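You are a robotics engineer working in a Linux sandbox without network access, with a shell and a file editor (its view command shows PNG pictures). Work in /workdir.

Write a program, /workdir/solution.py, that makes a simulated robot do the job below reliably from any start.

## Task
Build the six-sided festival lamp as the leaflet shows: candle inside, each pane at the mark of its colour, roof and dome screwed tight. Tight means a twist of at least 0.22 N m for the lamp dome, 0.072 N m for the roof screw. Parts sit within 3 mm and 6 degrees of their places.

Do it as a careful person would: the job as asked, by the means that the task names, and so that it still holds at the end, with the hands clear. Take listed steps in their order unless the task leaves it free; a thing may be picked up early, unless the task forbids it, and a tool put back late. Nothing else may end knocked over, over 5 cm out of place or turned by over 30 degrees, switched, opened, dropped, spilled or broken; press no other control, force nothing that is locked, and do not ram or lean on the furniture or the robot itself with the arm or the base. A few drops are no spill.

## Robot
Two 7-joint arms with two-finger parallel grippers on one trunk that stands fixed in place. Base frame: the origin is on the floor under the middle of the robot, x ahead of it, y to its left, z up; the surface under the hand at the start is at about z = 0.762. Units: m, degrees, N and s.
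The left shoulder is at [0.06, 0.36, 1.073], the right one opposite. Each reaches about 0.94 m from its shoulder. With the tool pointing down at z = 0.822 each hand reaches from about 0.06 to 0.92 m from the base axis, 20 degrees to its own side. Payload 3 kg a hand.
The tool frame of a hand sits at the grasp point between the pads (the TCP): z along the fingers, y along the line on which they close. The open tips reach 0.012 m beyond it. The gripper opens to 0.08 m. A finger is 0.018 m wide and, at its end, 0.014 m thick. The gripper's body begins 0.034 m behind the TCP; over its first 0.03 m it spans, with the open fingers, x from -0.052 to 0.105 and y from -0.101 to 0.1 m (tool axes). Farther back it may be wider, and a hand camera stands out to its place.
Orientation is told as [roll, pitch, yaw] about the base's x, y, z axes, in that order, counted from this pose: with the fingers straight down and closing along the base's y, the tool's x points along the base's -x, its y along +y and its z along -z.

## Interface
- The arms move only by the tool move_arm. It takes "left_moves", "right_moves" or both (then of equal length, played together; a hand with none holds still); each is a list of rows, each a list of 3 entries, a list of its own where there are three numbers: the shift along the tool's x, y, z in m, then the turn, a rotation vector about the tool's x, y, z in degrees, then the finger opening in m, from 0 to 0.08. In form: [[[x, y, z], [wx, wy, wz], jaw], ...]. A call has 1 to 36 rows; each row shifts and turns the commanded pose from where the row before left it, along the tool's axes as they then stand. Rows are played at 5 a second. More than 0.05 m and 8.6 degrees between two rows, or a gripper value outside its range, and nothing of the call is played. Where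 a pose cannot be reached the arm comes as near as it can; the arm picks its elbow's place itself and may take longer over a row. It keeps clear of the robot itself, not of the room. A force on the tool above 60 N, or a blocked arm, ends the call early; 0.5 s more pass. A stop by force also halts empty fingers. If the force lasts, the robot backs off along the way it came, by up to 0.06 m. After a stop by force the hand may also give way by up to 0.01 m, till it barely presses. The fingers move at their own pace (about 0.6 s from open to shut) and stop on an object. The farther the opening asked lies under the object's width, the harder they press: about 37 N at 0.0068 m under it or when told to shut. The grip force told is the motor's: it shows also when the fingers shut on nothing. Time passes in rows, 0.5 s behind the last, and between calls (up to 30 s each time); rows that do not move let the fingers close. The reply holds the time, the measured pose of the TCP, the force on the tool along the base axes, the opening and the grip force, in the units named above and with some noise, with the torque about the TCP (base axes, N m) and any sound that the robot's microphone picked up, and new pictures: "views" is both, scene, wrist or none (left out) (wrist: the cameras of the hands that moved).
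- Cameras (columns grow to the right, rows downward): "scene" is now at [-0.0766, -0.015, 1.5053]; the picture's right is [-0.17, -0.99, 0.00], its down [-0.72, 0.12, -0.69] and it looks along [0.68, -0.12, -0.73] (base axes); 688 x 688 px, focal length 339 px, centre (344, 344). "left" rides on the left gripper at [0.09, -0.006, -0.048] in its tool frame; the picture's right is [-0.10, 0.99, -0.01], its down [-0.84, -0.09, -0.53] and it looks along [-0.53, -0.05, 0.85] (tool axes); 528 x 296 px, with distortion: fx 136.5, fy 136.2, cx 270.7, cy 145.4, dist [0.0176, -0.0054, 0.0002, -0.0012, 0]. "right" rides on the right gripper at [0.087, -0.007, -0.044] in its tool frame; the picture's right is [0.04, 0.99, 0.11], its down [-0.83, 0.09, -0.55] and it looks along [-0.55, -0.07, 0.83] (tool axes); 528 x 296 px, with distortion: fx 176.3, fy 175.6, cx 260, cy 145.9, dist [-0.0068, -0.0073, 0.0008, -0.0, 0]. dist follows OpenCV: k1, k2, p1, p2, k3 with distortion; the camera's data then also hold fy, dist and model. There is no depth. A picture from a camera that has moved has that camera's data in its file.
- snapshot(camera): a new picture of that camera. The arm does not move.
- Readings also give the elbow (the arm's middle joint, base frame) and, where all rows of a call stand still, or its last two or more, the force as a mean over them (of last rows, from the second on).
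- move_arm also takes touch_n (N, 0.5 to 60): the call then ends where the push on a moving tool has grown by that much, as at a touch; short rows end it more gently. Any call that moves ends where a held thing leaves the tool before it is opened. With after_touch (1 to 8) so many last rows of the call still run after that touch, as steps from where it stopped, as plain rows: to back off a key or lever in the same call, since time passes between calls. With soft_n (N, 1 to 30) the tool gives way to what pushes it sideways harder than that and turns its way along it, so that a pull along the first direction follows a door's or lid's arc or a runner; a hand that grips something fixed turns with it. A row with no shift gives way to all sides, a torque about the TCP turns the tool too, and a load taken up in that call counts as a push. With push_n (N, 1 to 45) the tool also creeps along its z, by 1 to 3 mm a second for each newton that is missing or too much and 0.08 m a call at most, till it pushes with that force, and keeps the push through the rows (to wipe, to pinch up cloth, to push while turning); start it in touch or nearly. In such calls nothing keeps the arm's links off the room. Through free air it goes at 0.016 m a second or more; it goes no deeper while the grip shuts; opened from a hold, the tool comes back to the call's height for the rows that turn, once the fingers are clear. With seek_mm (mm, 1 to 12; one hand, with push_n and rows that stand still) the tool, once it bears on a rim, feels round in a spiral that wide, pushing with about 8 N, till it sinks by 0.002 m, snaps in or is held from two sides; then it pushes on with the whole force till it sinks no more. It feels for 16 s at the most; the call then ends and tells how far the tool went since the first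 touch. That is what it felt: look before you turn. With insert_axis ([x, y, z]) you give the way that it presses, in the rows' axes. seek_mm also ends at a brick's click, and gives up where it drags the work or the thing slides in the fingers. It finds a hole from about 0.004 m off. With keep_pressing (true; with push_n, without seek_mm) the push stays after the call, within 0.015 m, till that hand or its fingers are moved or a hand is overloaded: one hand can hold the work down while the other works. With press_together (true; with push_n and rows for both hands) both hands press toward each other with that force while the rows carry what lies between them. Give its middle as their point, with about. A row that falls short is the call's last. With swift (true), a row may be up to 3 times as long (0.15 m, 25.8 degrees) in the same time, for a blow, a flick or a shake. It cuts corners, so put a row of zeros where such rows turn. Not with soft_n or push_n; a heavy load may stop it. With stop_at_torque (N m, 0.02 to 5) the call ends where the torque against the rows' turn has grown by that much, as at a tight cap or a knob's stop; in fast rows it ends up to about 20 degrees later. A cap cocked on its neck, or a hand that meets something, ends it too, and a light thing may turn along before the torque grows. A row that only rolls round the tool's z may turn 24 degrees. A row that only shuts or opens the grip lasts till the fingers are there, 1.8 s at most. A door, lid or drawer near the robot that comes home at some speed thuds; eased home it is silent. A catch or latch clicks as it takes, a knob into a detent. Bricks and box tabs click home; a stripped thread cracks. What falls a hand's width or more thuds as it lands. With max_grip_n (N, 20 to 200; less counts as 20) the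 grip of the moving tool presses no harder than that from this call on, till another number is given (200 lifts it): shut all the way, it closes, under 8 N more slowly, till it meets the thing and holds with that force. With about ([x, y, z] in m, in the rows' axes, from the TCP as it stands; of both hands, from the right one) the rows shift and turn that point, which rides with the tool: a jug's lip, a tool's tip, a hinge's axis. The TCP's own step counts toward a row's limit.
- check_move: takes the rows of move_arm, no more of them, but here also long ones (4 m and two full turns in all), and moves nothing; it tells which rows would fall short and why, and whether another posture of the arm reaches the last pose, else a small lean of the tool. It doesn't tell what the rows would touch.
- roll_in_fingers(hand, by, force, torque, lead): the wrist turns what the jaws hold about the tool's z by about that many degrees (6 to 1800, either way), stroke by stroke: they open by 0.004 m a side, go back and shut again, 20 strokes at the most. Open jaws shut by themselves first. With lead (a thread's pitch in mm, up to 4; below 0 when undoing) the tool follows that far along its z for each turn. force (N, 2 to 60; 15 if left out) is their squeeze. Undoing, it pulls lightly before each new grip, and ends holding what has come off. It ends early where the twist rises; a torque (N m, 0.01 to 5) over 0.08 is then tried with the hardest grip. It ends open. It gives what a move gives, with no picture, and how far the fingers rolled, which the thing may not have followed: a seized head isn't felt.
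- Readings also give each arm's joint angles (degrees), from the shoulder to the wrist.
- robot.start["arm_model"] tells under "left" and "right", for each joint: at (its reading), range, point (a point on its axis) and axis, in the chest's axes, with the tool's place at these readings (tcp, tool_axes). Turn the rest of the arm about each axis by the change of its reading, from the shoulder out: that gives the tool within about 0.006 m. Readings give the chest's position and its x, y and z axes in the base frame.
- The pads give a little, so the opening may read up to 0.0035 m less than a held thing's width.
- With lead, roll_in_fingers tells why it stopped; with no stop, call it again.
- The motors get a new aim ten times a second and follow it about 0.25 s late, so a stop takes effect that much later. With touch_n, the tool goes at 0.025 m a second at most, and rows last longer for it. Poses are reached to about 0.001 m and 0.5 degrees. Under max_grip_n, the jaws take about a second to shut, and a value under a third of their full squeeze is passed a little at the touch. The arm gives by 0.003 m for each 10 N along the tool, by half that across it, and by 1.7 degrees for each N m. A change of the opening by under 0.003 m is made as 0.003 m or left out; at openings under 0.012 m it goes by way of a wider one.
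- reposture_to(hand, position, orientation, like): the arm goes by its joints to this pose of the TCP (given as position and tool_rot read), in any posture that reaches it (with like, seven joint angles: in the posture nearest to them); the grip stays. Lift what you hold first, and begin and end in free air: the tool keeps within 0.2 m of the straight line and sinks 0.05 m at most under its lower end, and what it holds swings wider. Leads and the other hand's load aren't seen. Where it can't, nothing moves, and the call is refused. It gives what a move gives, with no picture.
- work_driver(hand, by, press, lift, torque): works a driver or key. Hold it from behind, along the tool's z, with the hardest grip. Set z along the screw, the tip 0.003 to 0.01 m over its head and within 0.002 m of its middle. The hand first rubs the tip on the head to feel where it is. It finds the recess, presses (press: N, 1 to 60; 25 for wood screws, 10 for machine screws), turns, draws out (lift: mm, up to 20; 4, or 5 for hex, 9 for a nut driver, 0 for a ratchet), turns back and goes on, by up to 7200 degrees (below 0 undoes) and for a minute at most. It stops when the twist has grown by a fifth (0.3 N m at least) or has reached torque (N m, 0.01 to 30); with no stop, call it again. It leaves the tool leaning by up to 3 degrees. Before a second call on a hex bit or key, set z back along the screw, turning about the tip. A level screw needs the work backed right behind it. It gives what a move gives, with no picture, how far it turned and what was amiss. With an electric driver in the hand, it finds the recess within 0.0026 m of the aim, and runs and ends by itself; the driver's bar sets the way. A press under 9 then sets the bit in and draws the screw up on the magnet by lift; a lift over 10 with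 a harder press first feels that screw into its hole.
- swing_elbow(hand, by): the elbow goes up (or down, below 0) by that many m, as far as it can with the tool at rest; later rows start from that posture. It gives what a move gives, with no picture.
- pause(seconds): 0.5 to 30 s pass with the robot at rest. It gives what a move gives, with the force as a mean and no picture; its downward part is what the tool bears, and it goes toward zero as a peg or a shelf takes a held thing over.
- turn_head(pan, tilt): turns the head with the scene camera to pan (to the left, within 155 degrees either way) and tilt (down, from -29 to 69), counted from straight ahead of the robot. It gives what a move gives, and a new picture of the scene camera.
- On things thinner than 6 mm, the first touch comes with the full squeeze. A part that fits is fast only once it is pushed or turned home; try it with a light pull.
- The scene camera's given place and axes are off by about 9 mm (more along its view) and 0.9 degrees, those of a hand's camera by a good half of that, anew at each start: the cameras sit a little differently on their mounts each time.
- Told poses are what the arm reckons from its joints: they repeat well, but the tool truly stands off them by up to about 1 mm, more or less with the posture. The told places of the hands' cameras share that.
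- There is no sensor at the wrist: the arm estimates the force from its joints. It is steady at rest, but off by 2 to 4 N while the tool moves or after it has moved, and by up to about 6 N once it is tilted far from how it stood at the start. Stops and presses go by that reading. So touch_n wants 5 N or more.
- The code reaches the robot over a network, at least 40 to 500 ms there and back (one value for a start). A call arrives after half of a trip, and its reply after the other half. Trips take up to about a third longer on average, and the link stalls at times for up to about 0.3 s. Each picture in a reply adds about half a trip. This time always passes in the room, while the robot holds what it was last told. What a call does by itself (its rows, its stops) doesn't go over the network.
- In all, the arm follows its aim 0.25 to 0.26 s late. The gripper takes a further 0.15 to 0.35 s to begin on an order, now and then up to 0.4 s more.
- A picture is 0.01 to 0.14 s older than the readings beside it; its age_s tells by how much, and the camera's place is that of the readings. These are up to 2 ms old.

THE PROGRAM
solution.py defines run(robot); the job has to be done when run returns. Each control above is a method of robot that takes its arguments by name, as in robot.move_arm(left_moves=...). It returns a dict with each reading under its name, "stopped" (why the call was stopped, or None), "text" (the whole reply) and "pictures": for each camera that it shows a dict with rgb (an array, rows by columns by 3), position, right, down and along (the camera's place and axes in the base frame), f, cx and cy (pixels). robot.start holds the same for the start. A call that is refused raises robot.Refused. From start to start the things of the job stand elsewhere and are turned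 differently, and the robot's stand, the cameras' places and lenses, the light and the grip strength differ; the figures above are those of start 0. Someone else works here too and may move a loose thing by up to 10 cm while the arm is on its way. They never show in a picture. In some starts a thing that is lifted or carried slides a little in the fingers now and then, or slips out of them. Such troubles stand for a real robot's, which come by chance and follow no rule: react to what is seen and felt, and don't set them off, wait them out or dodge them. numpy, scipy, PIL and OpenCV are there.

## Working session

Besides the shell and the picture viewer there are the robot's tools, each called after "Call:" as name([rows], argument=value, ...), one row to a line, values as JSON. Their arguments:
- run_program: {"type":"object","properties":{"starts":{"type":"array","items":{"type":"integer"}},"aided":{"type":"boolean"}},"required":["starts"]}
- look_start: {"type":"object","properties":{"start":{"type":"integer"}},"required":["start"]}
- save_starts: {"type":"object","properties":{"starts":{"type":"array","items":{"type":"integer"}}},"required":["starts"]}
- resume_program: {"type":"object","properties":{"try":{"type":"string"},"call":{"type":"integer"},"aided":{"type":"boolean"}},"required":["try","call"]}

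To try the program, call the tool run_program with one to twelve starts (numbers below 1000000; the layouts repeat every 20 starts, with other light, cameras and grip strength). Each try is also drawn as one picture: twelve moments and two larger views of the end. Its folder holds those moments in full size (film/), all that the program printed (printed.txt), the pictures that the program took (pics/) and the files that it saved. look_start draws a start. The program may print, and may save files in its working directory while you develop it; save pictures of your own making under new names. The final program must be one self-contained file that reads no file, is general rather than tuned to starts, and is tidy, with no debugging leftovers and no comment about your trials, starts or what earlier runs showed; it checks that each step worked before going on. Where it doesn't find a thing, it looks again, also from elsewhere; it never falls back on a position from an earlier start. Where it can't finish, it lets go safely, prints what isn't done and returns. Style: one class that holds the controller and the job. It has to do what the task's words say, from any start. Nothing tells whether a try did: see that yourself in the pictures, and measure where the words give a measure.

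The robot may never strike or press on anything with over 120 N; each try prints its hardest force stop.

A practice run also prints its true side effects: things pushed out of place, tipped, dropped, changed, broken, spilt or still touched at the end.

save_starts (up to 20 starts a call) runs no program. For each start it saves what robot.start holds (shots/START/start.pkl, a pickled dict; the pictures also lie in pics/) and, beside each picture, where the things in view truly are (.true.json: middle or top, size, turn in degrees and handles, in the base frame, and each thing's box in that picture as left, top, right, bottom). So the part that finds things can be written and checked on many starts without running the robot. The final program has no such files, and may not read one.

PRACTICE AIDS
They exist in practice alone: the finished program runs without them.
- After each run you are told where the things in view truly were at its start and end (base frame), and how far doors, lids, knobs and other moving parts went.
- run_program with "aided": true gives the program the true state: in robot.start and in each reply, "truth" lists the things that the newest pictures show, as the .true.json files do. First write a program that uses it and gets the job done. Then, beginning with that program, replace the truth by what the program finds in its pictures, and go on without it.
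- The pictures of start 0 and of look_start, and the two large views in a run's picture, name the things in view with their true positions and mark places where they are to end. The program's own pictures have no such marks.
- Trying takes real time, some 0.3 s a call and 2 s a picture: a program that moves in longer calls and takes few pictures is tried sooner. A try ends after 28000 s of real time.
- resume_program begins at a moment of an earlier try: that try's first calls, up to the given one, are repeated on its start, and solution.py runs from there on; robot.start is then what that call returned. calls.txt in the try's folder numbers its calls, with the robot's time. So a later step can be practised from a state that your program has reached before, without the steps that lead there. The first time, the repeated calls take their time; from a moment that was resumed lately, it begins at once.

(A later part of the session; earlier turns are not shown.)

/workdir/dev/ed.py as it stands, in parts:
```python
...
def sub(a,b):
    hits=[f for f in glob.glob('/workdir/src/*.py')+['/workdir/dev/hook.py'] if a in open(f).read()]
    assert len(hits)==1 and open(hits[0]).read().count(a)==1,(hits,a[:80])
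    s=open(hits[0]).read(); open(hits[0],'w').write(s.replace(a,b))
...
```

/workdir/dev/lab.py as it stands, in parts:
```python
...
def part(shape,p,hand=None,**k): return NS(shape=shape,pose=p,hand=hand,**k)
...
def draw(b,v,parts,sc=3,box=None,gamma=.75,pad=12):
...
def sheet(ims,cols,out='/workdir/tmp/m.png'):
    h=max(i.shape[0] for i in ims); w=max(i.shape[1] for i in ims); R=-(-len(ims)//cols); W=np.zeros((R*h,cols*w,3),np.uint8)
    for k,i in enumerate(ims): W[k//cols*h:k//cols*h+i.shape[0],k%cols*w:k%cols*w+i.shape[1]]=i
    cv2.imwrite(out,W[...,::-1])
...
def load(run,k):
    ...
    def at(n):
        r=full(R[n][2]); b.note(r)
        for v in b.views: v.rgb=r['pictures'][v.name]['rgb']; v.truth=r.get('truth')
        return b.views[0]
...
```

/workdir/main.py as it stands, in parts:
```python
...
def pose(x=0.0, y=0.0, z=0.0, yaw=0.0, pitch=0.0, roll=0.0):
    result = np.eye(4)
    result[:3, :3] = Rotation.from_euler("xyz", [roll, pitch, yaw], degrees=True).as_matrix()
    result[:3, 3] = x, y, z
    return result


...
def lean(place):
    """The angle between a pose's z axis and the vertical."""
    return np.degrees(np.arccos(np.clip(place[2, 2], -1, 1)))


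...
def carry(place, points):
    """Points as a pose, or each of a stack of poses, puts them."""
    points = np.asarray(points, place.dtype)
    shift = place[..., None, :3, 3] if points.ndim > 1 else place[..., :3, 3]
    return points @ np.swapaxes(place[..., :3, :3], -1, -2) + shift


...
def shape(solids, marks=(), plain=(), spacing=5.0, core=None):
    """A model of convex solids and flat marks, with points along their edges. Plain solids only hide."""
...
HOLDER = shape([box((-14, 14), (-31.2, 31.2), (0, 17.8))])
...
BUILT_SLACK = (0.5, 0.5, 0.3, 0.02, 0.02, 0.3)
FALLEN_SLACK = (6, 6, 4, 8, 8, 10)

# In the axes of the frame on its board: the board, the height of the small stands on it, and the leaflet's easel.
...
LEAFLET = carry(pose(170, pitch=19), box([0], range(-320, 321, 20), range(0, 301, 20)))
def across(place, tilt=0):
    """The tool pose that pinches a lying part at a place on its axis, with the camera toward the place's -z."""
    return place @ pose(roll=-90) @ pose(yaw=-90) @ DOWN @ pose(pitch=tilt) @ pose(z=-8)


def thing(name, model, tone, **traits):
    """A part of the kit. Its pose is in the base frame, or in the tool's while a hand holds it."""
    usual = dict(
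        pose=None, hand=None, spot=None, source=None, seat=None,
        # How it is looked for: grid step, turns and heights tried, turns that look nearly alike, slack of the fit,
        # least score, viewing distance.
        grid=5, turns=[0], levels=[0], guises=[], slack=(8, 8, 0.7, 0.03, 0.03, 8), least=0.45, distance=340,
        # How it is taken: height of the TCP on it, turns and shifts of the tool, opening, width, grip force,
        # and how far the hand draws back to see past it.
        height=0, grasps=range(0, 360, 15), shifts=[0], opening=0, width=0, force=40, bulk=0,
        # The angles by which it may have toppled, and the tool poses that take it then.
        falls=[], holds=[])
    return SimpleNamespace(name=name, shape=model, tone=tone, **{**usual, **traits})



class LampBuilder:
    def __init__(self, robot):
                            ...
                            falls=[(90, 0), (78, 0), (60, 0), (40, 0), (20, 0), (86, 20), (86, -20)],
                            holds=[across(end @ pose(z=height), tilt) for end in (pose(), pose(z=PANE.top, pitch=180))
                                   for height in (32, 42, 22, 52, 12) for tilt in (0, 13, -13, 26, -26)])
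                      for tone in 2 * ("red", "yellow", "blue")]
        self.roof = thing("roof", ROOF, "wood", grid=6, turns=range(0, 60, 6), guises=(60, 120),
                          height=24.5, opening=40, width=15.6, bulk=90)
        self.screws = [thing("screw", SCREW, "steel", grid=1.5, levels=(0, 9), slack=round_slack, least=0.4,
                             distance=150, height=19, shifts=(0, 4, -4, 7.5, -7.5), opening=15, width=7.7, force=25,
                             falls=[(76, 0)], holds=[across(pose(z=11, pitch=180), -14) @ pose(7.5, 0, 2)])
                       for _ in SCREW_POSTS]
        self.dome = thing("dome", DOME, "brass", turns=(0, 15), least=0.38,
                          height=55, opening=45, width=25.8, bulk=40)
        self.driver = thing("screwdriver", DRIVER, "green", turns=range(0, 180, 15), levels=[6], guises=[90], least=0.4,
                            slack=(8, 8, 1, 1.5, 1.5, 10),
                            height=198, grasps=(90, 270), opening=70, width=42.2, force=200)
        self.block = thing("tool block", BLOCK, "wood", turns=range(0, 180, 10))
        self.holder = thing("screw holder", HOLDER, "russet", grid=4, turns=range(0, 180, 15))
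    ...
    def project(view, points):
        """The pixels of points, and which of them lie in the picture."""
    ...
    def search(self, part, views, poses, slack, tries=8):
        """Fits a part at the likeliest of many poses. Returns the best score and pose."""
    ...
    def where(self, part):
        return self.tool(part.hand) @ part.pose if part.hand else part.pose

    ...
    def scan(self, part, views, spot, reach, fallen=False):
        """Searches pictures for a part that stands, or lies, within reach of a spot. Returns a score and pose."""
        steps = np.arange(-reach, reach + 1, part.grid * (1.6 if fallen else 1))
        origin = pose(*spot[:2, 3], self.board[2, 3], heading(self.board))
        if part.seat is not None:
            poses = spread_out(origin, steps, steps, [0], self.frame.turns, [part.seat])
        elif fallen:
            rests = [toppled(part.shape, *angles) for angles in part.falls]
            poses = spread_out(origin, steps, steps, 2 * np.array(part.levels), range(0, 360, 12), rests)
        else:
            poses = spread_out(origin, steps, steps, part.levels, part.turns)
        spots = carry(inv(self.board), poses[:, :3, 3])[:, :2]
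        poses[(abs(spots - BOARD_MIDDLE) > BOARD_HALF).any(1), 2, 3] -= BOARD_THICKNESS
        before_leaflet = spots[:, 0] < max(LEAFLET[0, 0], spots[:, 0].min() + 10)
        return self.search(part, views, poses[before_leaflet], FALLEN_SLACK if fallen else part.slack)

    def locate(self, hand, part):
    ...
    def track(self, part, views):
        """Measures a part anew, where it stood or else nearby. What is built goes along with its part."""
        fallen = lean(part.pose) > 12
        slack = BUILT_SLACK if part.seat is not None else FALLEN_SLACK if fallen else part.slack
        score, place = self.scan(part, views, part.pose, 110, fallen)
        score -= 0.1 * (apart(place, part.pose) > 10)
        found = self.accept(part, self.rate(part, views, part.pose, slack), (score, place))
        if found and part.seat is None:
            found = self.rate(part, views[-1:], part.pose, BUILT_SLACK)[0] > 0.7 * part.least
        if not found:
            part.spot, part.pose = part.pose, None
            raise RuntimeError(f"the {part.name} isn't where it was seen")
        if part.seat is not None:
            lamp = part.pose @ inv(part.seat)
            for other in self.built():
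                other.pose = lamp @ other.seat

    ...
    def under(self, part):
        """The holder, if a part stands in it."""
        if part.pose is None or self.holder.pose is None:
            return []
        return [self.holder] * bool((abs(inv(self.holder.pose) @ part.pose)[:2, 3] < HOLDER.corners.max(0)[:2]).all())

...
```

```bash
cd /workdir && cat dev/hook.py dev/lab.py dev/t40.py dev/t39.py dev/t38.py dev/sh.sh dev/ed.py dev/xbase.py dev/x7.py
```

```text
# ======== DEV HOOK (not part of the final program)
import pickle as _pk, sys as _sys, time as _time, traceback as _tb
RESUME = None
STOP_AFTER = None
DROPS = ()
def _six(T): return np.r_[T[:3,3],Rotation.from_matrix(T[:3,:3]).as_euler('xyz',degrees=True)].round(1).tolist()
class _Spy:
    def __init__(s, robot): s.r=robot; s.start=robot.start; s.Refused=robot.Refused; s.n=0; s.log=open('log.txt','w'); s.rec=[]; s.keep('start',{},robot.start); s.truth=robot.start.get('truth')
    def say(s,*a): print(*a,file=s.log,flush=True)
    def keep(s,name,kw,rep):
        r=dict(rep); r['pictures']={c:{k:v for k,v in p.items() if k!='rgb'} for c,p in (rep.get('pictures') or {}).items()}; s.rec.append((name,kw,r))
    def __getattr__(s,name):
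        f=getattr(s.r,name)
        def g(**kw):
            s.n+=1; st=[x.name for x in _tb.extract_stack()[:-1] if x.name not in('call','w','run','build','attempt','<module>','<listcomp>','step','_run_code','_run_module_as_main','move','rest')][-4:]
            try: rep=f(**kw)
            except s.Refused as e: s.say(s.n,name,'REFUSED',e); s.rec.append((name,kw,None)); raise
            s.keep(name,kw,rep); s.truth=rep.get('truth') or s.truth
            if name=='check_move':
                if 'short' in rep['text']: s.say(s.n,'check',rep['text'][:150])
                return rep
            h=kw.get('hand') or ('left' if 'left_moves' in kw else 'right')
            x=' | '.join(x for x in rep['text'].split('\n') if not x.startswith(('t:','left_','right_','chest','head','pictures','truth','left joints','right joints','stops so'))).replace("the force on the tool changed by as much as was asked; the commanded pose now lies on the row's line, as far along as the tool got",'TOUCH')
            s.say(s.n,f"t{rep['t']:.0f}",h[0],'>'.join(st),(np.array(rep[h+'_position'])*1000).round(1).tolist(),rep[h+'_tool_rot'],'F',rep[h+'_contact_force'],'Mz',rep[h+'_ft_torque'][2],f"w{rep[h+'_grip_width']*1000:.1f}",'PIC' if rep.get('pictures') else '',x[:330])
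            return rep
        return g
def run(robot):
    spy=_Spy(robot); b=LampBuilder(spy); t0=_time.time(); sc=[]
    def true(p):
        key={'screw':'roof screw','roof':'lamp roof','screwdriver':'electric cross screwdriver'}.get(p.name,p.name.replace(' pane',' mosaic pane'))
        T=[t for t in spy.truth or [] if t['name'].endswith(key) and 'foot_top_z' in t]
        if not T or p.pose is None: return ''
        W=b.where(p); z=p.shape.corners[:,2].max()/2 if p.name!='screwdriver' else 153; c=carry(W,(0,0,z)); t=min(T,key=lambda t:norm(np.array(t['centre'])*1000-c))
        return f"err {(c-np.array(t['centre'])*1000).round(1).tolist()} yaw {(heading(W)-t['yaw']+45)%90-45:.1f} lean {lean(W):.1f}/{t['tilt']}"
    def wrap(name):
        f=getattr(b,name)
        def w(p,*a,**k):
            r=f(p,*a,**k); spy.say('    search',p.name,'HELD' if p.hand else '',r,[round(float(x[0]),2) for x in a],_six(p.pose) if p.pose is not None else None,true(p)); return r
        setattr(b,name,w)
    wrap('accept')
    steps=b.steps(); att=b.attempt; first=0
    if RESUME:
        S=_pk.load(open(RESUME,'rb')); first=S.pop('_k'); spy.n=S.pop('_n')
        for p,q in zip(b.parts,S.pop('_parts')): p.__dict__.update(q)
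        b.__dict__.update(S)
    names=[s[0] for s in steps]; b.steps=lambda: steps[first:STOP_AFTER]
    def attempt(name,*a):
        if name in names:
            k=spy.k=names.index(name); S={x:getattr(b,x) for x in b.__dict__ if x in('cameras','openings','board','marks','empty')}
            _pk.dump({**S,'_k':k,'_n':spy.n,'_parts':[{x:getattr(p,x) for x in('pose','hand','spot','seat','source')} for p in b.parts]},open(f'state{k}.pkl','wb'))
            spy.say(f'=== {k} {name} (call {spy.n})')
        r=att(name,*a)
        for x in('votes','checked'):
            if hasattr(b,x): spy.say('   ',x,np.array(getattr(b,x)).tolist()); delattr(b,x)
        if name==names[0]: spy.say('   ',b.marks,[(h,b.cameras[h].error.round(1).tolist(),b.cameras[h].white.round(2).tolist()) for h in SIDE])
        return r
    b.attempt=attempt; spy.k=first
    lift0=b.lift; dropped=set()
    def lift(h,height,**kw):
        k=spy.k
        if height==75 and k in DROPS and k not in dropped and not b.lies(b.held(h)[0]):
            dropped.add(k); rng=np.random.default_rng(); p=b.held(h)[0]; lift0(h,30,**kw)
            if p.name=='screw': b.move(h,pose(rng.uniform(8,40),rng.uniform(-20,20),25)@b.tool(h)@pose(yaw=rng.uniform(-30,60))@pose(pitch=rng.choice([-25,25])))
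            else: b.move(h,b.tool(h)@pose(0,0,-5,roll=rng.choice([-1,1])*(rng.uniform(1.5,3) if p.name!='candle' else 32)))
            b.openings[h]=p.opening; b.rest(h,2); lift0(h,25,**kw); b.openings[h]=0; b.rest(h,6)
        return lift0(h,height,**kw)
    b.lift=lift
    import builtins
    globals()['print']=lambda *a,**k: builtins.print(*a,**k) if k else (builtins.print(f'[{spy.n}]',*a),spy.say('!!!',*a))
    try: globals()['experiment'](b,spy) if 'experiment' in globals() else b.build()
    except Exception: print(_tb.format_exc()[-900:])
    finally:
        _pk.dump(spy.rec,open('rec.pkl','wb')); print(f"sim {b.reply['t']:.0f}s real {_time.time()-t0:.0f}s")
import sys,glob,pickle,time,numpy as np,cv2
from types import SimpleNamespace as NS
np.set_printoptions(precision=2,suppress=True,linewidth=220)
open('/workdir/main.py','w').write(''.join(open(f).read() for f in sorted(glob.glob('/workdir/src/*.py'))))
sys.path.insert(0,'/workdir'); import main as M
from main import *
def old(run):
    "load an old-style shots.pkl -> builder, views (with .tag,.truth)"
    S=pickle.load(open(f'/workdir/runs/{run}/shots.pkl','rb'))
    b=LampBuilder.__new__(LampBuilder); b.cameras={}; b.parts=[]; V=[]
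    for s in S:
        c=s['cam']; b.reply={}
        if c!='scene': b.reply={c+'_position':s['P'],c+'_tool_rot':Rotation.from_matrix(s['R']@np.diag([-1,1,-1])).as_euler('xyz',degrees=True),c+'_grip_width':s['jaw']}
        v=b.view(c,s); v.tag=s['tag']; v.truth=s['truth']; v.rgb=s['rgb']; V.append(v)
    return b,V
def things(V):
    T={}
    for v in V:
        for t in v.truth or []:
            if not any(u['name']==t['name'] and norm(np.subtract(u['centre'],t['centre']))<.006 for u in T.values()): T[len(T)]=t
    return list(T.values())
def tpose(t,dyaw=0): return pose(t['centre'][0]*1000,t['centre'][1]*1000,t['foot_top_z'][0]*1000,t['yaw']+dyaw)
def part(shape,p,hand=None,**k): return NS(shape=shape,pose=p,hand=hand,**k)
def six(T): return np.r_[T[:3,3],Rotation.from_matrix(T[:3,:3]).as_euler('xyz',degrees=True)]
def draw(b,v,parts,sc=3,box=None,gamma=.75,pad=12):
    L=[]
    for p in parts:
        X,T=b.outline(v,p)
        if len(X): L.append(b.match(v,X,T,1.5)[:3])
    if box is None:
        U=np.vstack([l[0] for l in L]) if L else np.array([[0,0],[100,100]]); box=np.r_[np.maximum(U.min(0)-pad,0),U.max(0)+pad].astype(int)
    im=v.rgb[box[1]:box[3],box[0]:box[2]]
    if sc>30: sc=sc/max(im.shape[:2])
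    im=cv2.resize((255*(im/255)**gamma).astype(np.uint8),None,fx=sc,fy=sc,interpolation=cv2.INTER_CUBIC)
    for u,n,o in L:
        for q,e in zip(u,o): cv2.circle(im,tuple((((q-box[:2]+.5)*sc-.5)*16).astype(int).tolist()),20,(0,255,0) if abs(e)<.9 else (255,0,255),-1,cv2.LINE_AA,4)
    return im
def sheet(ims,cols,out='/workdir/tmp/m.png'):
    h=max(i.shape[0] for i in ims); w=max(i.shape[1] for i in ims); R=-(-len(ims)//cols); W=np.zeros((R*h,cols*w,3),np.uint8)
    for k,i in enumerate(ims): W[k//cols*h:k//cols*h+i.shape[0],k%cols*w:k%cols*w+i.shape[1]]=i
    cv2.imwrite(out,W[...,::-1])
def geofit(make,g,sets,slack,cam=None,rounds=(3,2,1.5,1.5),prior=3):
    "sets: (builder, part, views). fits dict g of shape parameters"
    names=list(g); g0=np.array([g[n] for n in names],float); x=g0.copy()
    for reach in rounds:
        S=make(**dict(zip(names,x))); D=[]
        key=lambda s:np.c_[s.points,abs(s.tangents)]
        for j in range(len(x)):
            S2=make(**dict(zip(names,x+1e-3*(np.arange(len(x))==j)))); d=(S2.points[cKDTree(key(S2)).query(key(S))[1]]-S.points); d-=S.tangents*(d*S.tangents).sum(1)[:,None]; d/=1e-3; d[norm(d,axis=1)>5]=0; D.append(d)
        D=np.array(D); tree=cKDTree(S.points); H=np.eye(len(x))/prior**2; r=-(x-g0)/prior**2; sc=[]
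        for b,p,W in sets:
            p.shape=S; c=W[0].camera if cam else None
            sc.append(b.fit(p,W,slack,reach=reach,camera=c)); A=[];O=[];Wt=[]
            for v in W:
                X,_=b.outline(v,p)
                if not len(X): continue
                T=b.seen_at(p,v); i=tree.query(carry(inv(T),X))[1]; a,o,w=b.equations(v,p,p.pose[:3,3],reach)
                A.append(np.c_[a,np.einsum('pnk,nk->np',D[:,i],a[:,:3]@p.pose[:3,:3])]); O.append(o); Wt.append(w)
            A,O,Wt=map(np.concatenate,(A,O,Wt)); t=4*Wt*(O<100)/(1+(2*O/reach)**2)**1.5
            N=A.T*t@A; y=A.T*t@O; N[:12,:12]+=np.diag(np.r_[slack,M.CAMERA_SLACK if cam else np.full(6,1e-6)]**-2.)
            K=N[12:,:12]@inv(N[:12,:12]); H+=N[12:,12:]-K@N[:12,12:]; r+=y[12:]-K@y[:12]
        x=x+1.3*np.linalg.solve(H,r)
    print({n:round(float(v),2) for n,v in zip(names,x)},'score',np.round(sc,2)); return dict(zip(names,x))
def cal_old(run,k=None):
    cal=pickle.load(open('/workdir/tmp/cal.pkl','rb')); k=int(run.split('start')[1]); b,V=old(run)
    for h in SIDE:
        if h in b.cameras:
            c=b.cameras[h]; e=c.error=cal[k,h][1]; c.mount=pose(*e[:3])@turn(e[3:],c.told[:3,3])@c.told
    return b,V,cal[k,'right'][2]
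def load(run,k):
    "builder with the state before step k; b.at(n) gives the view of call n (and takes its readings)"
    d=f'/workdir/runs/{run}/'; R=pickle.load(open(d+'rec.pkl','rb')); S=pickle.load(open(d+f'state{k}.pkl','rb'))
    files={c:iter(sorted(glob.glob(d+f'pics/*_{c}.png'))) for c in('left','right','scene')}
    for _,_,r in R:
        for c,p in (r['pictures'].items() if r else ()): p['file']=next(files[c],None)
    def full(r): return {**r,'pictures':{c:{**p,'rgb':cv2.imread(p['file'])[...,::-1]} for c,p in r['pictures'].items()}}
    b=LampBuilder(NS(start=full(R[0][2])))
    for p,q in zip(b.parts,S.pop('_parts')): p.__dict__.update(q)
    b.__dict__.update(S); b.R=R
    def at(n):
        r=full(R[n][2]); b.note(r)
        for v in b.views: v.rgb=r['pictures'][v.name]['rgb']; v.truth=r.get('truth')
        return b.views[0]
    b.at=at; return b
def calls(run,pat):
    import re
    return [int(l.split()[0]) for l in open(f'/workdir/runs/{run}/log.txt') if l[0].isdigit() and re.search(pat,l)]
def steps(run):
    import re
    return {int(m[1]):int(m[2]) for l in open(f'/workdir/runs/{run}/log.txt') if (m:=re.match(r'=== (\d+) .*call (\d+)',l))}
"collect screw cases -> tmp/screws.pkl: (run,k,off,kind,calls,true pose)"
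from lab import *
import re
from t39 import data
C=[]
for f in sorted(glob.glob('/workdir/runs/0[34]*/state10.pkl')):
    run=f.split('/')[3]
    if run[:3] not in('034','040','043','046'): continue
    L=open(f'/workdir/runs/{run}/log.txt').read().split('\n'); pics=[]; found=[]; sets=[]
    for i,l in enumerate(L):
        if l[:1].isdigit() and 'PIC' in l: pics.append((int(l.split()[0]),l))
        m=re.match(r'    search screw  (\w+) (\[.*?\]) (\[.*?\])?',l)
        if m:
            if 'look_around' in pics[-1][1]:
                la=[n for n,q in pics if 'look_around' in q]; sets+=[('far' if j==0 else 'close',la[j:j+3]) for j in range(0,len(la),3)] if sets or 1 else []
            else:
                sets.append(('hover',[n for n,_ in pics[-2:]]))
                p=eval(m[3])
                if m[1]=='True' and abs(p[3])<5: found.append(pose(*p[:3]))
        if l.startswith(('    search','===')): pics=[] if 'HELD' not in l else pics
        if re.search(r'take>grip.* w[78]\.',l): sets.append(('taken',len(found)-1))
    if run=='046_start57': found=[pose(438,-184.3,745.2),pose(434.5,-211,745.2)]; sets=[s for s in sets if s[0]!='taken']
    b=load(run,10); gone=set()
    for kind,ns in sets:
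        if kind=='taken': gone.add(ns); continue
        V=[b.at(n) for n in ns]
        for j,P in enumerate(found):
            if j not in gone and not any(apart(P,found[g])<3 for g in range(j)) and all(b.project(v,carry(P,(0,0,10.)))[1] for v in V) and apart(V[-1].tool,P)<(12 if kind=='hover' else 70): C.append((run,10,0,kind,ns,P))
def best(b,V,c):
    s=b.screws[0]; out=[b.rate(s,V,pose(c[0],c[1],b.board[2,3],yaw)@pose(z=3.3,roll=74)@pose(z=-6.5),(1,1,.5,1,1,10)) for yaw in range(0,360,15)]
    out.sort(key=lambda x:-x[0]); print([(round(a,2),round(heading(p))) for a,p in out[:4]],six(out[0][1])); return out[0][1]
for run,b,d in data():
    P=best(b,[b.at(n) for k in (97,75) for n in d[k]],d['c']); print(run,d['t']['yaw'])
    C+=[(run,10,0,kind,d[k],P) for kind,k in (('far',150),('close',97),('closest',75))]+[(run,10,0,'hover',ns,P) for ns in d['hover']]
run='045_start57'; b=load(run,11); P=pose(433,-177,745.2,-162)@pose(z=3.3,roll=74)@pose(z=-6.5)
C+=[(run,11,314,k,ns,P) for k,ns in (('far',(316,318,320)),('close',(322,324,326)),('hover',(329,331)),('far',(333,335,337)),('close',(339,341,343)),('hover',(346,348)))]
pickle.dump(C,open('/workdir/tmp/screws.pkl','wb'))
from collections import Counter
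print(Counter((c[3],lean(c[5])>20) for c in C))
from lab import *
from t38 import crop
def alpha(v):
    im=v.image/v.camera.white.astype(np.float32); c=im-im.mean(2,keepdims=True)
    g=cv2.medianBlur(np.uint8(np.clip(2*c+128,0,255)),41)/np.float32(2)-63.75
    return np.clip(((g-c)*g).sum(2)/((g*g).sum(2)+20),0,1)
def data():
    for f in sorted(glob.glob('/workdir/runs/046*/data.pkl')):
        run=f.split('/')[3]; b=load(run,10)
        for d in pickle.load(open(f,'rb')): yield run,b,d
if __name__=='__main__':
    ims=[]
    for run,b,d in data():
        print(run,d['t']['tilt'],d['t']['yaw'],d['c']-b.roof.spot[:3,3])
        for n in (d[75][0],d[75][2],d['hover'][0][1]):
            v=b.at(n); ims+=[crop(b,v,d['c'],v.rgb,2),crop(b,v,d['c'],np.uint8(255*alpha(v))[...,None].repeat(3,2),2)]
    sheet(ims,12)
from lab import *
def alpha(v,L=12):
    lines=[cv2.line(np.zeros((2*L+1,2*L+1),np.uint8),*[(round(L+w*x),round(L+w*y)) for w in (1,-1)],1) for x,y,_ in lathe((L,0),sides=24)[:12]]
    im=np.uint8(v.image)
    lo=np.max([cv2.morphologyEx(im,cv2.MORPH_OPEN,k) for k in lines],0); hi=np.min([cv2.morphologyEx(im,cv2.MORPH_CLOSE,k) for k in lines],0)
    r=norm(np.float32(hi)-lo,axis=2); r=r/(0.25*v.image.mean(2).mean())
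    return r*r/(1+r*r)
def crop(b,v,P,im,sc=4):
    u=b.project(v,P)[0].astype(int); im=cv2.copyMakeBorder(im,40,40,40,40,0)[u[1]+18:u[1]+62,u[0]+14:u[0]+66]
    return cv2.resize(im,None,fx=sc,fy=sc,interpolation=cv2.INTER_CUBIC)
if __name__=='__main__':
    ims=[]
    for run,k,P,ns in (('045_start57',11,(433,-177,748.),(316,318,320,326,329,331)),('043_start57',10,(434,-211,753.),(270,272,274,280,283,285)),('043_start44',10,(352,-250,808.),None)):
        b=load(run,k); off=min(steps(run).values()); ns=ns or calls(run,'PIC'); ns=[n for n in ns if n>steps(run)[k]][:6]
        V=[b.at(n-off) for n in ns]; P=np.array(P)
        ims+=[crop(b,v,P,v.rgb) for v in V]+[crop(b,v,P,np.uint8(255*alpha(v))[...,None].repeat(3,2)) for v in V]
    sheet(ims,6)
#!/bin/bash
# short log
/workdir/dev/lg.sh $1 $2 $3 ${4:-200} | grep -v "travel \[.*w[0-9.]* *$" | sed -E 's/ Mz [-0-9.]*//; s/[a-z_>]*picture (.*) F \[[^]]*\]/\1/; s/ [a-z_]*>[a-z_]*>([a-z_]*>[a-z_]*) / \1 /; s/stopped in row ([0-9]*) \([a-z ]*\):/r\1/' | awk '!/ check /|| c++<3'
import glob
def sub(a,b):
    hits=[f for f in glob.glob('/workdir/src/*.py')+['/workdir/dev/hook.py'] if a in open(f).read()]
    assert len(hits)==1 and open(hits[0]).read().count(a)==1,(hits,a[:80])
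    s=open(hits[0]).read(); open(hits[0],'w').write(s.replace(a,b))
def method(name,text):
    "replace a whole method (text may be empty or hold several)"
    import re
    for f in glob.glob('/workdir/src/*.py'):
        s=open(f).read(); m=re.search(r'^(    @staticmethod\n)?    def '+name+r'\(.*?(?=^\n    def |^\n    @|^\n    # ---|^\n\ndef |\Z)',s,re.S|re.M)
        if m: open(f,'w').write(s[:m.start()]+text.lstrip('\n')+s[m.end()+(not text):]); return
    raise KeyError(name)
def _save(b,spy,k):
    S={x:getattr(b,x) for x in b.__dict__ if x in('cameras','openings','board','marks','empty')}
    _pk.dump({**S,'_k':11,'_n':spy.n,'_parts':[{x:getattr(p,x) for x in('pose','hand','spot','seat','source')} for p in b.parts]},open(f'state{k}.pkl','wb')); print('saved',k)
def _tell(b,spy,tag):
    H=inv(b.holder.pose)
    s=[(carry(H,np.array(t['centre'])*1000).round(1).tolist(),t['tilt'],t['yaw']) for t in b.reply.get('truth') or [] if t['name'].endswith('roof screw') and norm(carry(H,np.array(t['centre'])*1000))<80]
    tip=(H@b.where(b.driver))[:3,3].round(1).tolist() if b.driver.hand else ''
    print(tag,'tip',tip,'F',b.reply['right_contact_force'],'Mz',b.reply['right_ft_torque'][2],s,(b.reply['stopped'] or '')[:40])
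def experiment(b,spy):
    b.attempt('s',b.survey); b.attempt('c',b.fit_candle); b.attempt('r',b.fit_roof); _save(b,spy,10); spy.say(f'=== 10 x (call 0)'); h='right'; rng=np.random.default_rng(); D=[]
    for s in b.screws: b.attempt('l',b.locate,h,s)
    for k,s in enumerate(b.screws):
        if not b.attempt('p',b.pick,h,s): continue
        P=pose(*b.roof.spot[:2,3]+(0,50*k-25),b.board[2,3]+60)
        b.travel(h,P@pose(yaw=rng.uniform(-20,160))@DOWN); b.move(h,pose(z=-27)@b.tool(h)@pose(pitch=-25)); b.grip(h,21); b.rest(h,3); s.hand=None; s.pose=None; b.lift(h,40)
    for k in (0,1):
        P=np.r_[b.roof.spot[:2,3]+(0,50*k-25),b.board[2,3]]
        b.look_around(h,P,200,(0,))
        T=[t for t in spy.truth if t['name'].endswith('roof screw') and all(norm(np.array(t['centre'])*1000-d['c'])>3 for d in D)]
        if not T: continue
        t=min(T,key=lambda t:norm(np.array(t['centre'])*1000-P)); c=np.array(t['centre'])*1000; d=dict(t=t,c=c); D.append(d)
        for dist,up in ((150,16),(97,16),(75,0)):
            d[dist]=[]
            for yaw in (0,80,160): b.look_around(h,c+(0,0,up),dist,(yaw,)); d[dist].append(spy.n)
        d['hover']=[]
        for yaw in rng.uniform(-30,170,2):
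            H=pose(*c+(0,0,6),yaw)@DOWN@pose(z=-45); b.picture_beside(h,H); n=spy.n; b.picture_from(h,H); d['hover'].append((n,spy.n))
        _pk.dump(D,open('data.pkl','wb'))
```

```bash
cd /workdir/dev && sed -i 's/^        if m:$/        if m and pics:/' t40.py && time python t40.py 2>&1 | tail -30
```

```text
[(np.float64(0.49), 44), (np.float64(0.47), 33), (np.float64(0.42), 51), (np.float64(0.42), -105)] [ 555.83 -369.61  747.48   73.61    0.01   44.23]
046_start1 -91.0
[(np.float64(0.44), -60), (np.float64(0.42), -64), (np.float64(0.4), 167), (np.float64(0.39), -57)] [ 568.6  -324.49  746.71   74.12   -0.01  -60.39]
046_start1 -104.0
[(np.float64(0.33), -14), (np.float64(0.27), -16), (np.float64(0.27), -6), (np.float64(0.26), -111)] [ 502.23 -503.89  750.06   74.35    0.03  -13.73]
046_start106 36.0
[(np.float64(0.35), 50), (np.float64(0.35), 55), (np.float64(0.33), 111), (np.float64(0.3), 122)] [ 511.38 -455.95  750.77   73.77   -0.02   49.47]
046_start106 -136.0
[(np.float64(0.49), -60), (np.float64(0.48), -65), (np.float64(0.47), -55), (np.float64(0.38), -132)] [ 559.   -387.49  759.16   73.86    0.02  -60.2 ]
046_start19 125.0
[(np.float64(0.58), 62), (np.float64(0.57), 61), (np.float64(0.55), 61), (np.float64(0.39), 79)] [ 543.52 -322.9   759.54   73.76   -0.02   61.9 ]
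046_start19 -70.0
[(np.float64(0.4), -44), (np.float64(0.33), -36), (np.float64(0.33), -21), (np.float64(0.32), -51)] [ 393.89 -394.22  793.41   74.33   -0.01  -43.77]
046_start4 -87.0
[(np.float64(0.33), -47), (np.float64(0.32), -39), (np.float64(0.29), -16), (np.float64(0.28), -167)] [ 398.38 -345.62  793.35   73.89    0.01  -47.2 ]
046_start4 -88.0
Counter({('far', np.False_): 93, ('hover', np.False_): 57, ('hover', np.True_): 18, ('close', np.False_): 15, ('far', np.True_): 10, ('close', np.True_): 10, ('closest', np.True_): 8})
real	0m24.178s
user	0m22.430s
sys	0m0.386s
```

```bash
cd /workdir/dev && cat > t41.py <<'E'
from lab import *
C=pickle.load(open('/workdir/tmp/screws.pkl','rb'))
ims=[]
for run,k,off,kind,ns,P in C:
    if kind=='closest':
        b=load(run,k); s=b.screws[0]; s.pose=P
        for n in ns:
            v=b.at(n-off); u=b.project(v,carry(P,(0,0,7.)))[0].astype(int); r=int(v.lens[0]/75*12); box=np.r_[u-r,u+r]
            ims+=[draw(b,v,[],160,box),draw(b,v,[s],160,box)]
sheet(ims,6)
E
python t41.py
```

```text
(no output)
```

View /workdir/tmp/m.png

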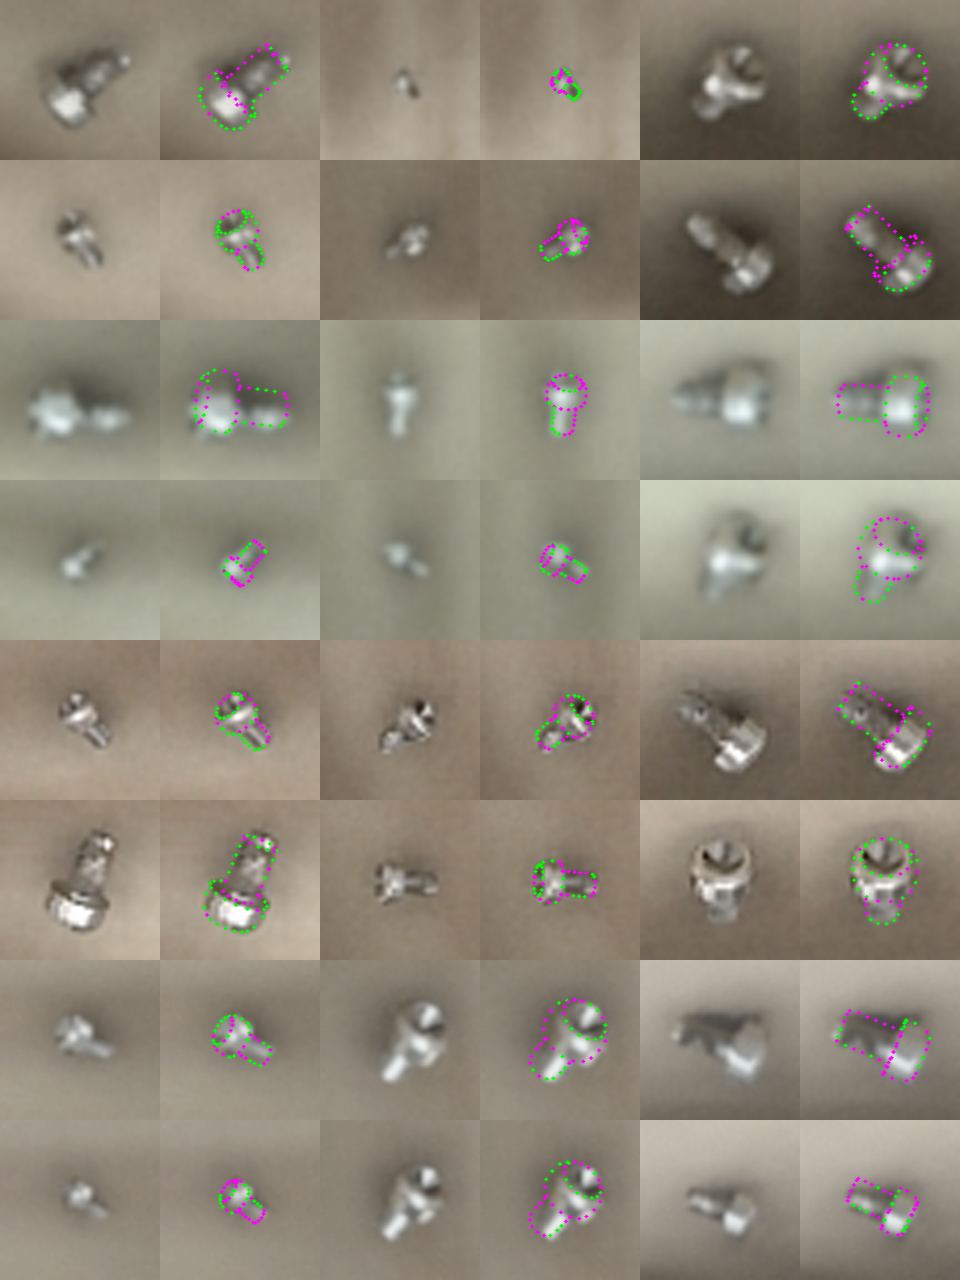

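```bash
cd /workdir/dev && cat > t42.py <<'E'
"evaluate scan() on the screw cases: t42.py [every-nth standing]"
import os; os.environ['OMP_NUM_THREADS']=os.environ['OPENBLAS_NUM_THREADS']='1'
from lab import *
from multiprocessing import Pool
cv2.setNumThreads(1)
C=pickle.load(open('/workdir/tmp/screws.pkl','rb'))
mid=lambda P:carry(P,(0,0,8.))
def truths(run): return [c[5] for c in C if c[0]==run]
def wrong(p,T): 
    P=min(T,key=lambda P:norm(mid(p)-mid(P))); return norm(mid(p)-mid(P)),np.degrees(np.arccos(np.clip(p[:3,2]@P[:3,2],-1,1)))
def setup(c):
    run,k,off,kind,ns,P=c; b=load(run,k); s=b.screws[1]
    for q in b.screws:
        if q.seat is None: q.pose=None
    return b,s,[b.at(n-off) for n in ns]
def one(c):
    run,k,off,kind,ns,P=c; b,s,V=setup(c); t=time.time(); spot=pose(*mid(P)+(2.2,-1.7,0))
    F=[b.scan(s,V,spot,15 if kind[0]=='c' else 110,f) for f in (False,True)]
    return [(sc,*wrong(p,truths(run))) for sc,p in F],time.time()-t
if __name__=='__main__':
    nth=int(sys.argv[1]); L=[c for c in C if lean(c[5])>20]; S=[c for c in C if lean(c[5])<20 and c[3]!='hover']
    free=lambda c:c[5][2,3]-pickle.load(open(f'/workdir/runs/{c[0]}/state{c[1]}.pkl','rb'))['board'][2,3]<4
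    S=[c for c in S if free(c)]+[c for c in S if not free(c)][::nth]
    R=Pool(2).map(one,L+S,1); pickle.dump((L+S,R),open('/workdir/tmp/ev.pkl','wb')); G={}
    for c,(F,t) in zip(L+S,R):
        ly=lean(c[5])>20; a,o=F[int(ly)],F[1-ly]; flag='' if a[1]<2.5 and a[2]<22 else 'y' if a[1]<5 else 'X'
        G.setdefault(('lying' if ly else 'free' if free(c) else 'held',c[3]),[]).append(f"{a[0]*100:.0f}{flag}/{o[0]*100:.0f}{'' if o[1]<8 else 'x'}")
    for k in sorted(G): print(k,' '.join(G[k]))
    print('time',np.mean([t for _,t in R]))
E
time python t42.py 3
```

```text
('free', 'close') 73/43x 63/41 70/38x 57/37 52/39 21X/22x 56/42x 55/35x 59/47 57/40 42/39 46/40 37y/32x 55/46x 61/35x
('free', 'far') 58/40 48/43 45/36 56/39 50/42 51/48 55/68 55/70 50/61x 50/39 48/56x 66/40 46/55x 45/42x 45/51 36y/45 37y/40x 36/39x 36/45x 69/39x 43/56 43/47 46/44 46/44
('held', 'far') 59/42 51/34 66/45 63/45 67/45 74y/40 77/50 68/39 71/46 67/40 69/36 59/44 70/44 71/47 69/50 53/40 71/38 62/38 69/46 71/52 67/48 64/49 65/44
('lying', 'close') 51/37 43y/29 39y/25 31/29 52/38 56/34 34y/29 47/29 45y/37x 47X/37
('lying', 'closest') 51/30 42/37 35y/29 42y/31 46/33 57/31 33y/28 38/28
('lying', 'far') 52/43 50/45 38y/27 33y/34 58/39 45/36 40/31 41/29 41y/36x 42X/37x
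('lying', 'hover') 56/39 51y/34 46y/40 40/48 35X/30x 48/32x 43X/36x 35X/37x 47/40 56y/47 49y/44 43/45 40/34x 38/36x 37y/29x 38y/33x 43X/34 37X/29x
time 1.2756740671617013
real	1m17.208s
user	2m26.339s
sys	0m2.254s
```

```bash
cd /workdir/dev && cp -r ../src ../tmp/src_046 && cat > e.py <<'E'
from ed import *
sub('''        before_leaflet = spots[:, 0] < max(LEAFLET[0, 0], spots[:, 0].min() + 10)
        return self.search(part, views, poses[before_leaflet], FALLEN_SLACK if fallen else part.slack)
''','''        possible = spots[:, 0] < max(LEAFLET[0, 0], spots[:, 0].min() + 10)
        if len(part.levels) > 1:
            gaps = self.off_holder(part, poses)
            possible &= np.where(poses[:, 2, 3] > self.board[2, 3] + 6, gaps < 7, gaps > 0)
        return self.search(part, views, poses[possible], part.fallen_slack if fallen else part.slack)

    def off_holder(self, part, poses):
        """How far a part's middle is beside the screw holder at each pose; over it, that is less than nothing."""
        middles = carry(inv(self.holder.pose) @ poses, part.shape.core.mean(0))
        return (abs(middles) - HOLDER.corners.max(0))[..., :2].max(-1)
''')
sub("else FALLEN_SLACK if fallen else part.slack","else part.fallen_slack if fallen else part.slack")
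sub("FALLEN_SLACK = (6, 6, 4, 8, 8, 10)\n","")
sub('''        # The angles by which it may have toppled, and the tool poses that take it then.
        falls=[], holds=[])''','''        # The angles by which it may have toppled, and the slack of the fit and the tool poses that take it then.
        falls=[], fallen_slack=(6, 6, 4, 8, 8, 10), holds=[])''')
sub('''falls=[(76, 0)], holds=[across(pose(z=11, pitch=180), -14) @ pose(7.5, 0, 2)])''','''falls=[(74, 0)], fallen_slack=(3, 3, 0.3, 0.5, 0.5, 10),
                             holds=[across(pose(z=11, pitch=180), -16) @ pose(7.5, 0, 2)])''')
sub('''[self.holder] * bool((abs(inv(self.holder.pose) @ part.pose)[:2, 3] < HOLDER.corners.max(0)[:2]).all())''','''[self.holder] * bool(self.off_holder(part, part.pose) < 0)''')
E
python e.py; time python t42.py 3
```

```text
('free', 'close') 73/38x 63/42 70/40x 57/37 52/41 21X/27x 56/42x 55/44 59/39x 57/35 41/41 46/44 37y/30x 55/42x 61/35x
('free', 'far') 58/32 48/34 45/31 56/44 50/42 51/47 55/72 55/39 50/60 50/42 48/48x 66/37 46/50x 45/40x 45/43 36y/39x 37y/37x 36/41 36/33 69/43 43/61 43/41 50/59 51/59
('held', 'far') 59/41 51/37 66/32 63/46 67/41 74y/34 77/40 68/40 71/35 67/39 69/31 59/45 70/34 71/35 69/40 53/32 71/35 62/34 69/42 71/45 67/47 64/40 65/39
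('lying', 'close') 49/37 41y/29 33y/25 35y/30 48/38 57/34 34/29 44/29 45y/37x 42/37
('lying', 'closest') 50/30 35/37 38y/29 41/31 42y/33 56/31 43/28 33/28
('lying', 'far') 52/43 48y/45 39y/27 38X/34 53/39 45/36 39/30 36/29 39/34 35y/37x
('lying', 'hover') 52y/39 42y/34 53/40 40y/48 35y/30x 43/31 40y/36x 31X/27x 44X/40 48/47 43/44 45/45 31y/34x 33/36x 40y/29x 39/33x 47y/34 38y/36
time 1.1857238698888708
real	1m11.940s
user	2m16.872s
sys	0m3.260s
```

```bash
cd /workdir/dev && cat > t43.py <<'E'
from t42 import *
A,R=pickle.load(open('/workdir/tmp/ev.pkl','rb')); ims=[]
for c,(F,t) in zip(A,R):
    if lean(c[5])<20 and (F[1][0]>F[0][0] or F[0][1]>2.5):
        b,s,V=setup(c); spot=pose(*mid(c[5])+(2.2,-1.7,0)); G=[b.scan(s,V,spot,15 if c[3][0]=='c' else 110,f) for f in (False,True)]
        print(c[0],c[3],c[4],np.round(F,2).tolist(),six(inv(b.holder.pose)@G[0][1])[:3],six(inv(b.holder.pose)@c[5])[:3])
        for v in V:
            u=b.project(v,mid(G[1][1]))[0].astype(int); box=np.r_[np.maximum(u-16,0),u+16]; ims.append(draw(b,v,[],110,box))
            for sc,p in G: s.pose=p; ims.append(draw(b,v,[s],110,box))
sheet(ims,9)
E
python t43.py
```

```text
043_start47 far [262, 264, 266] [[0.55, 1.32, 0.0], [0.72, 6.52, 74.0]] [19.27 -8.34  0.4 ] [-29.3   17.42  -0.62]
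043_start47 far [299, 301, 303] [[0.5, 0.73, 0.0], [0.6, 6.15, 74.02]] [19.36 -8.83  0.01] [-29.3   17.42  -0.62]
043_start47 close [305, 307, 309] [[0.21, 14.13, 0.0], [0.27, 17.6, 73.99]] [-18.82  19.43   8.65] [-29.3   17.42  -0.62]
043_start57 far [270, 272, 274] [[0.48, 0.93, 0.0], [0.48, 28.19, 73.98]] [-26.2   -9.95  -0.11] [-25.28 -10.04  -0.26]
043_start58 far [295, 297, 299] [[0.46, 1.76, 0.0], [0.5, 8.61, 74.01]] [-19.39  26.13  -1.13] [-20.53  26.25   0.2 ]
046_start106 close [88, 90, 92] [[0.41, 2.42, 0.0], [0.41, 7.54, 74.0]] [-19.52  42.12  -1.06] [-19.21  39.78  -0.52]
046_start106 far [94, 96, 98] [[0.36, 2.59, 0.0], [0.39, 78.76, 74.01]] [-21.28 -16.77  -1.15] [-20.82 -18.88   0.28]
046_start106 far [94, 96, 98] [[0.37, 2.59, 0.0], [0.37, 78.69, 74.01]] [-21.27 -16.77  -1.16] [-19.21  39.78  -0.52]
046_start106 far [112, 114, 116] [[0.36, 2.47, 0.0], [0.41, 5.96, 74.01]] [-21.57  39.4   -1.14] [-20.82 -18.88   0.28]
046_start106 close [118, 120, 122] [[0.37, 4.29, 0.0], [0.3, 10.58, 74.0]] [-21.24  43.46  -1.37] [-19.21  39.78  -0.52]
046_start57 far [81, 83, 85] [[0.43, 1.09, 0.0], [0.61, 6.52, 74.0]] [-22.86  15.86  -0.25] [-22.35  16.82  -0.28]
046_start57 far [87, 89, 91] [[0.5, 1.04, 0.0], [0.59, 6.75, 73.98]] [-24.82  -9.74   0.01] [-22.35  16.82  -0.28]
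046_start57 far [87, 89, 91] [[0.51, 1.0, 0.0], [0.59, 6.49, 73.97]] [-24.88  -9.71   0.02] [-25.81  -9.89  -0.28]
034_start4 far [254, 256, 258] [[0.74, 2.86, 0.0], [0.34, 5.56, 74.01]] [-0.4  15.77  9.49] [-0.37 13.11  8.45]
```

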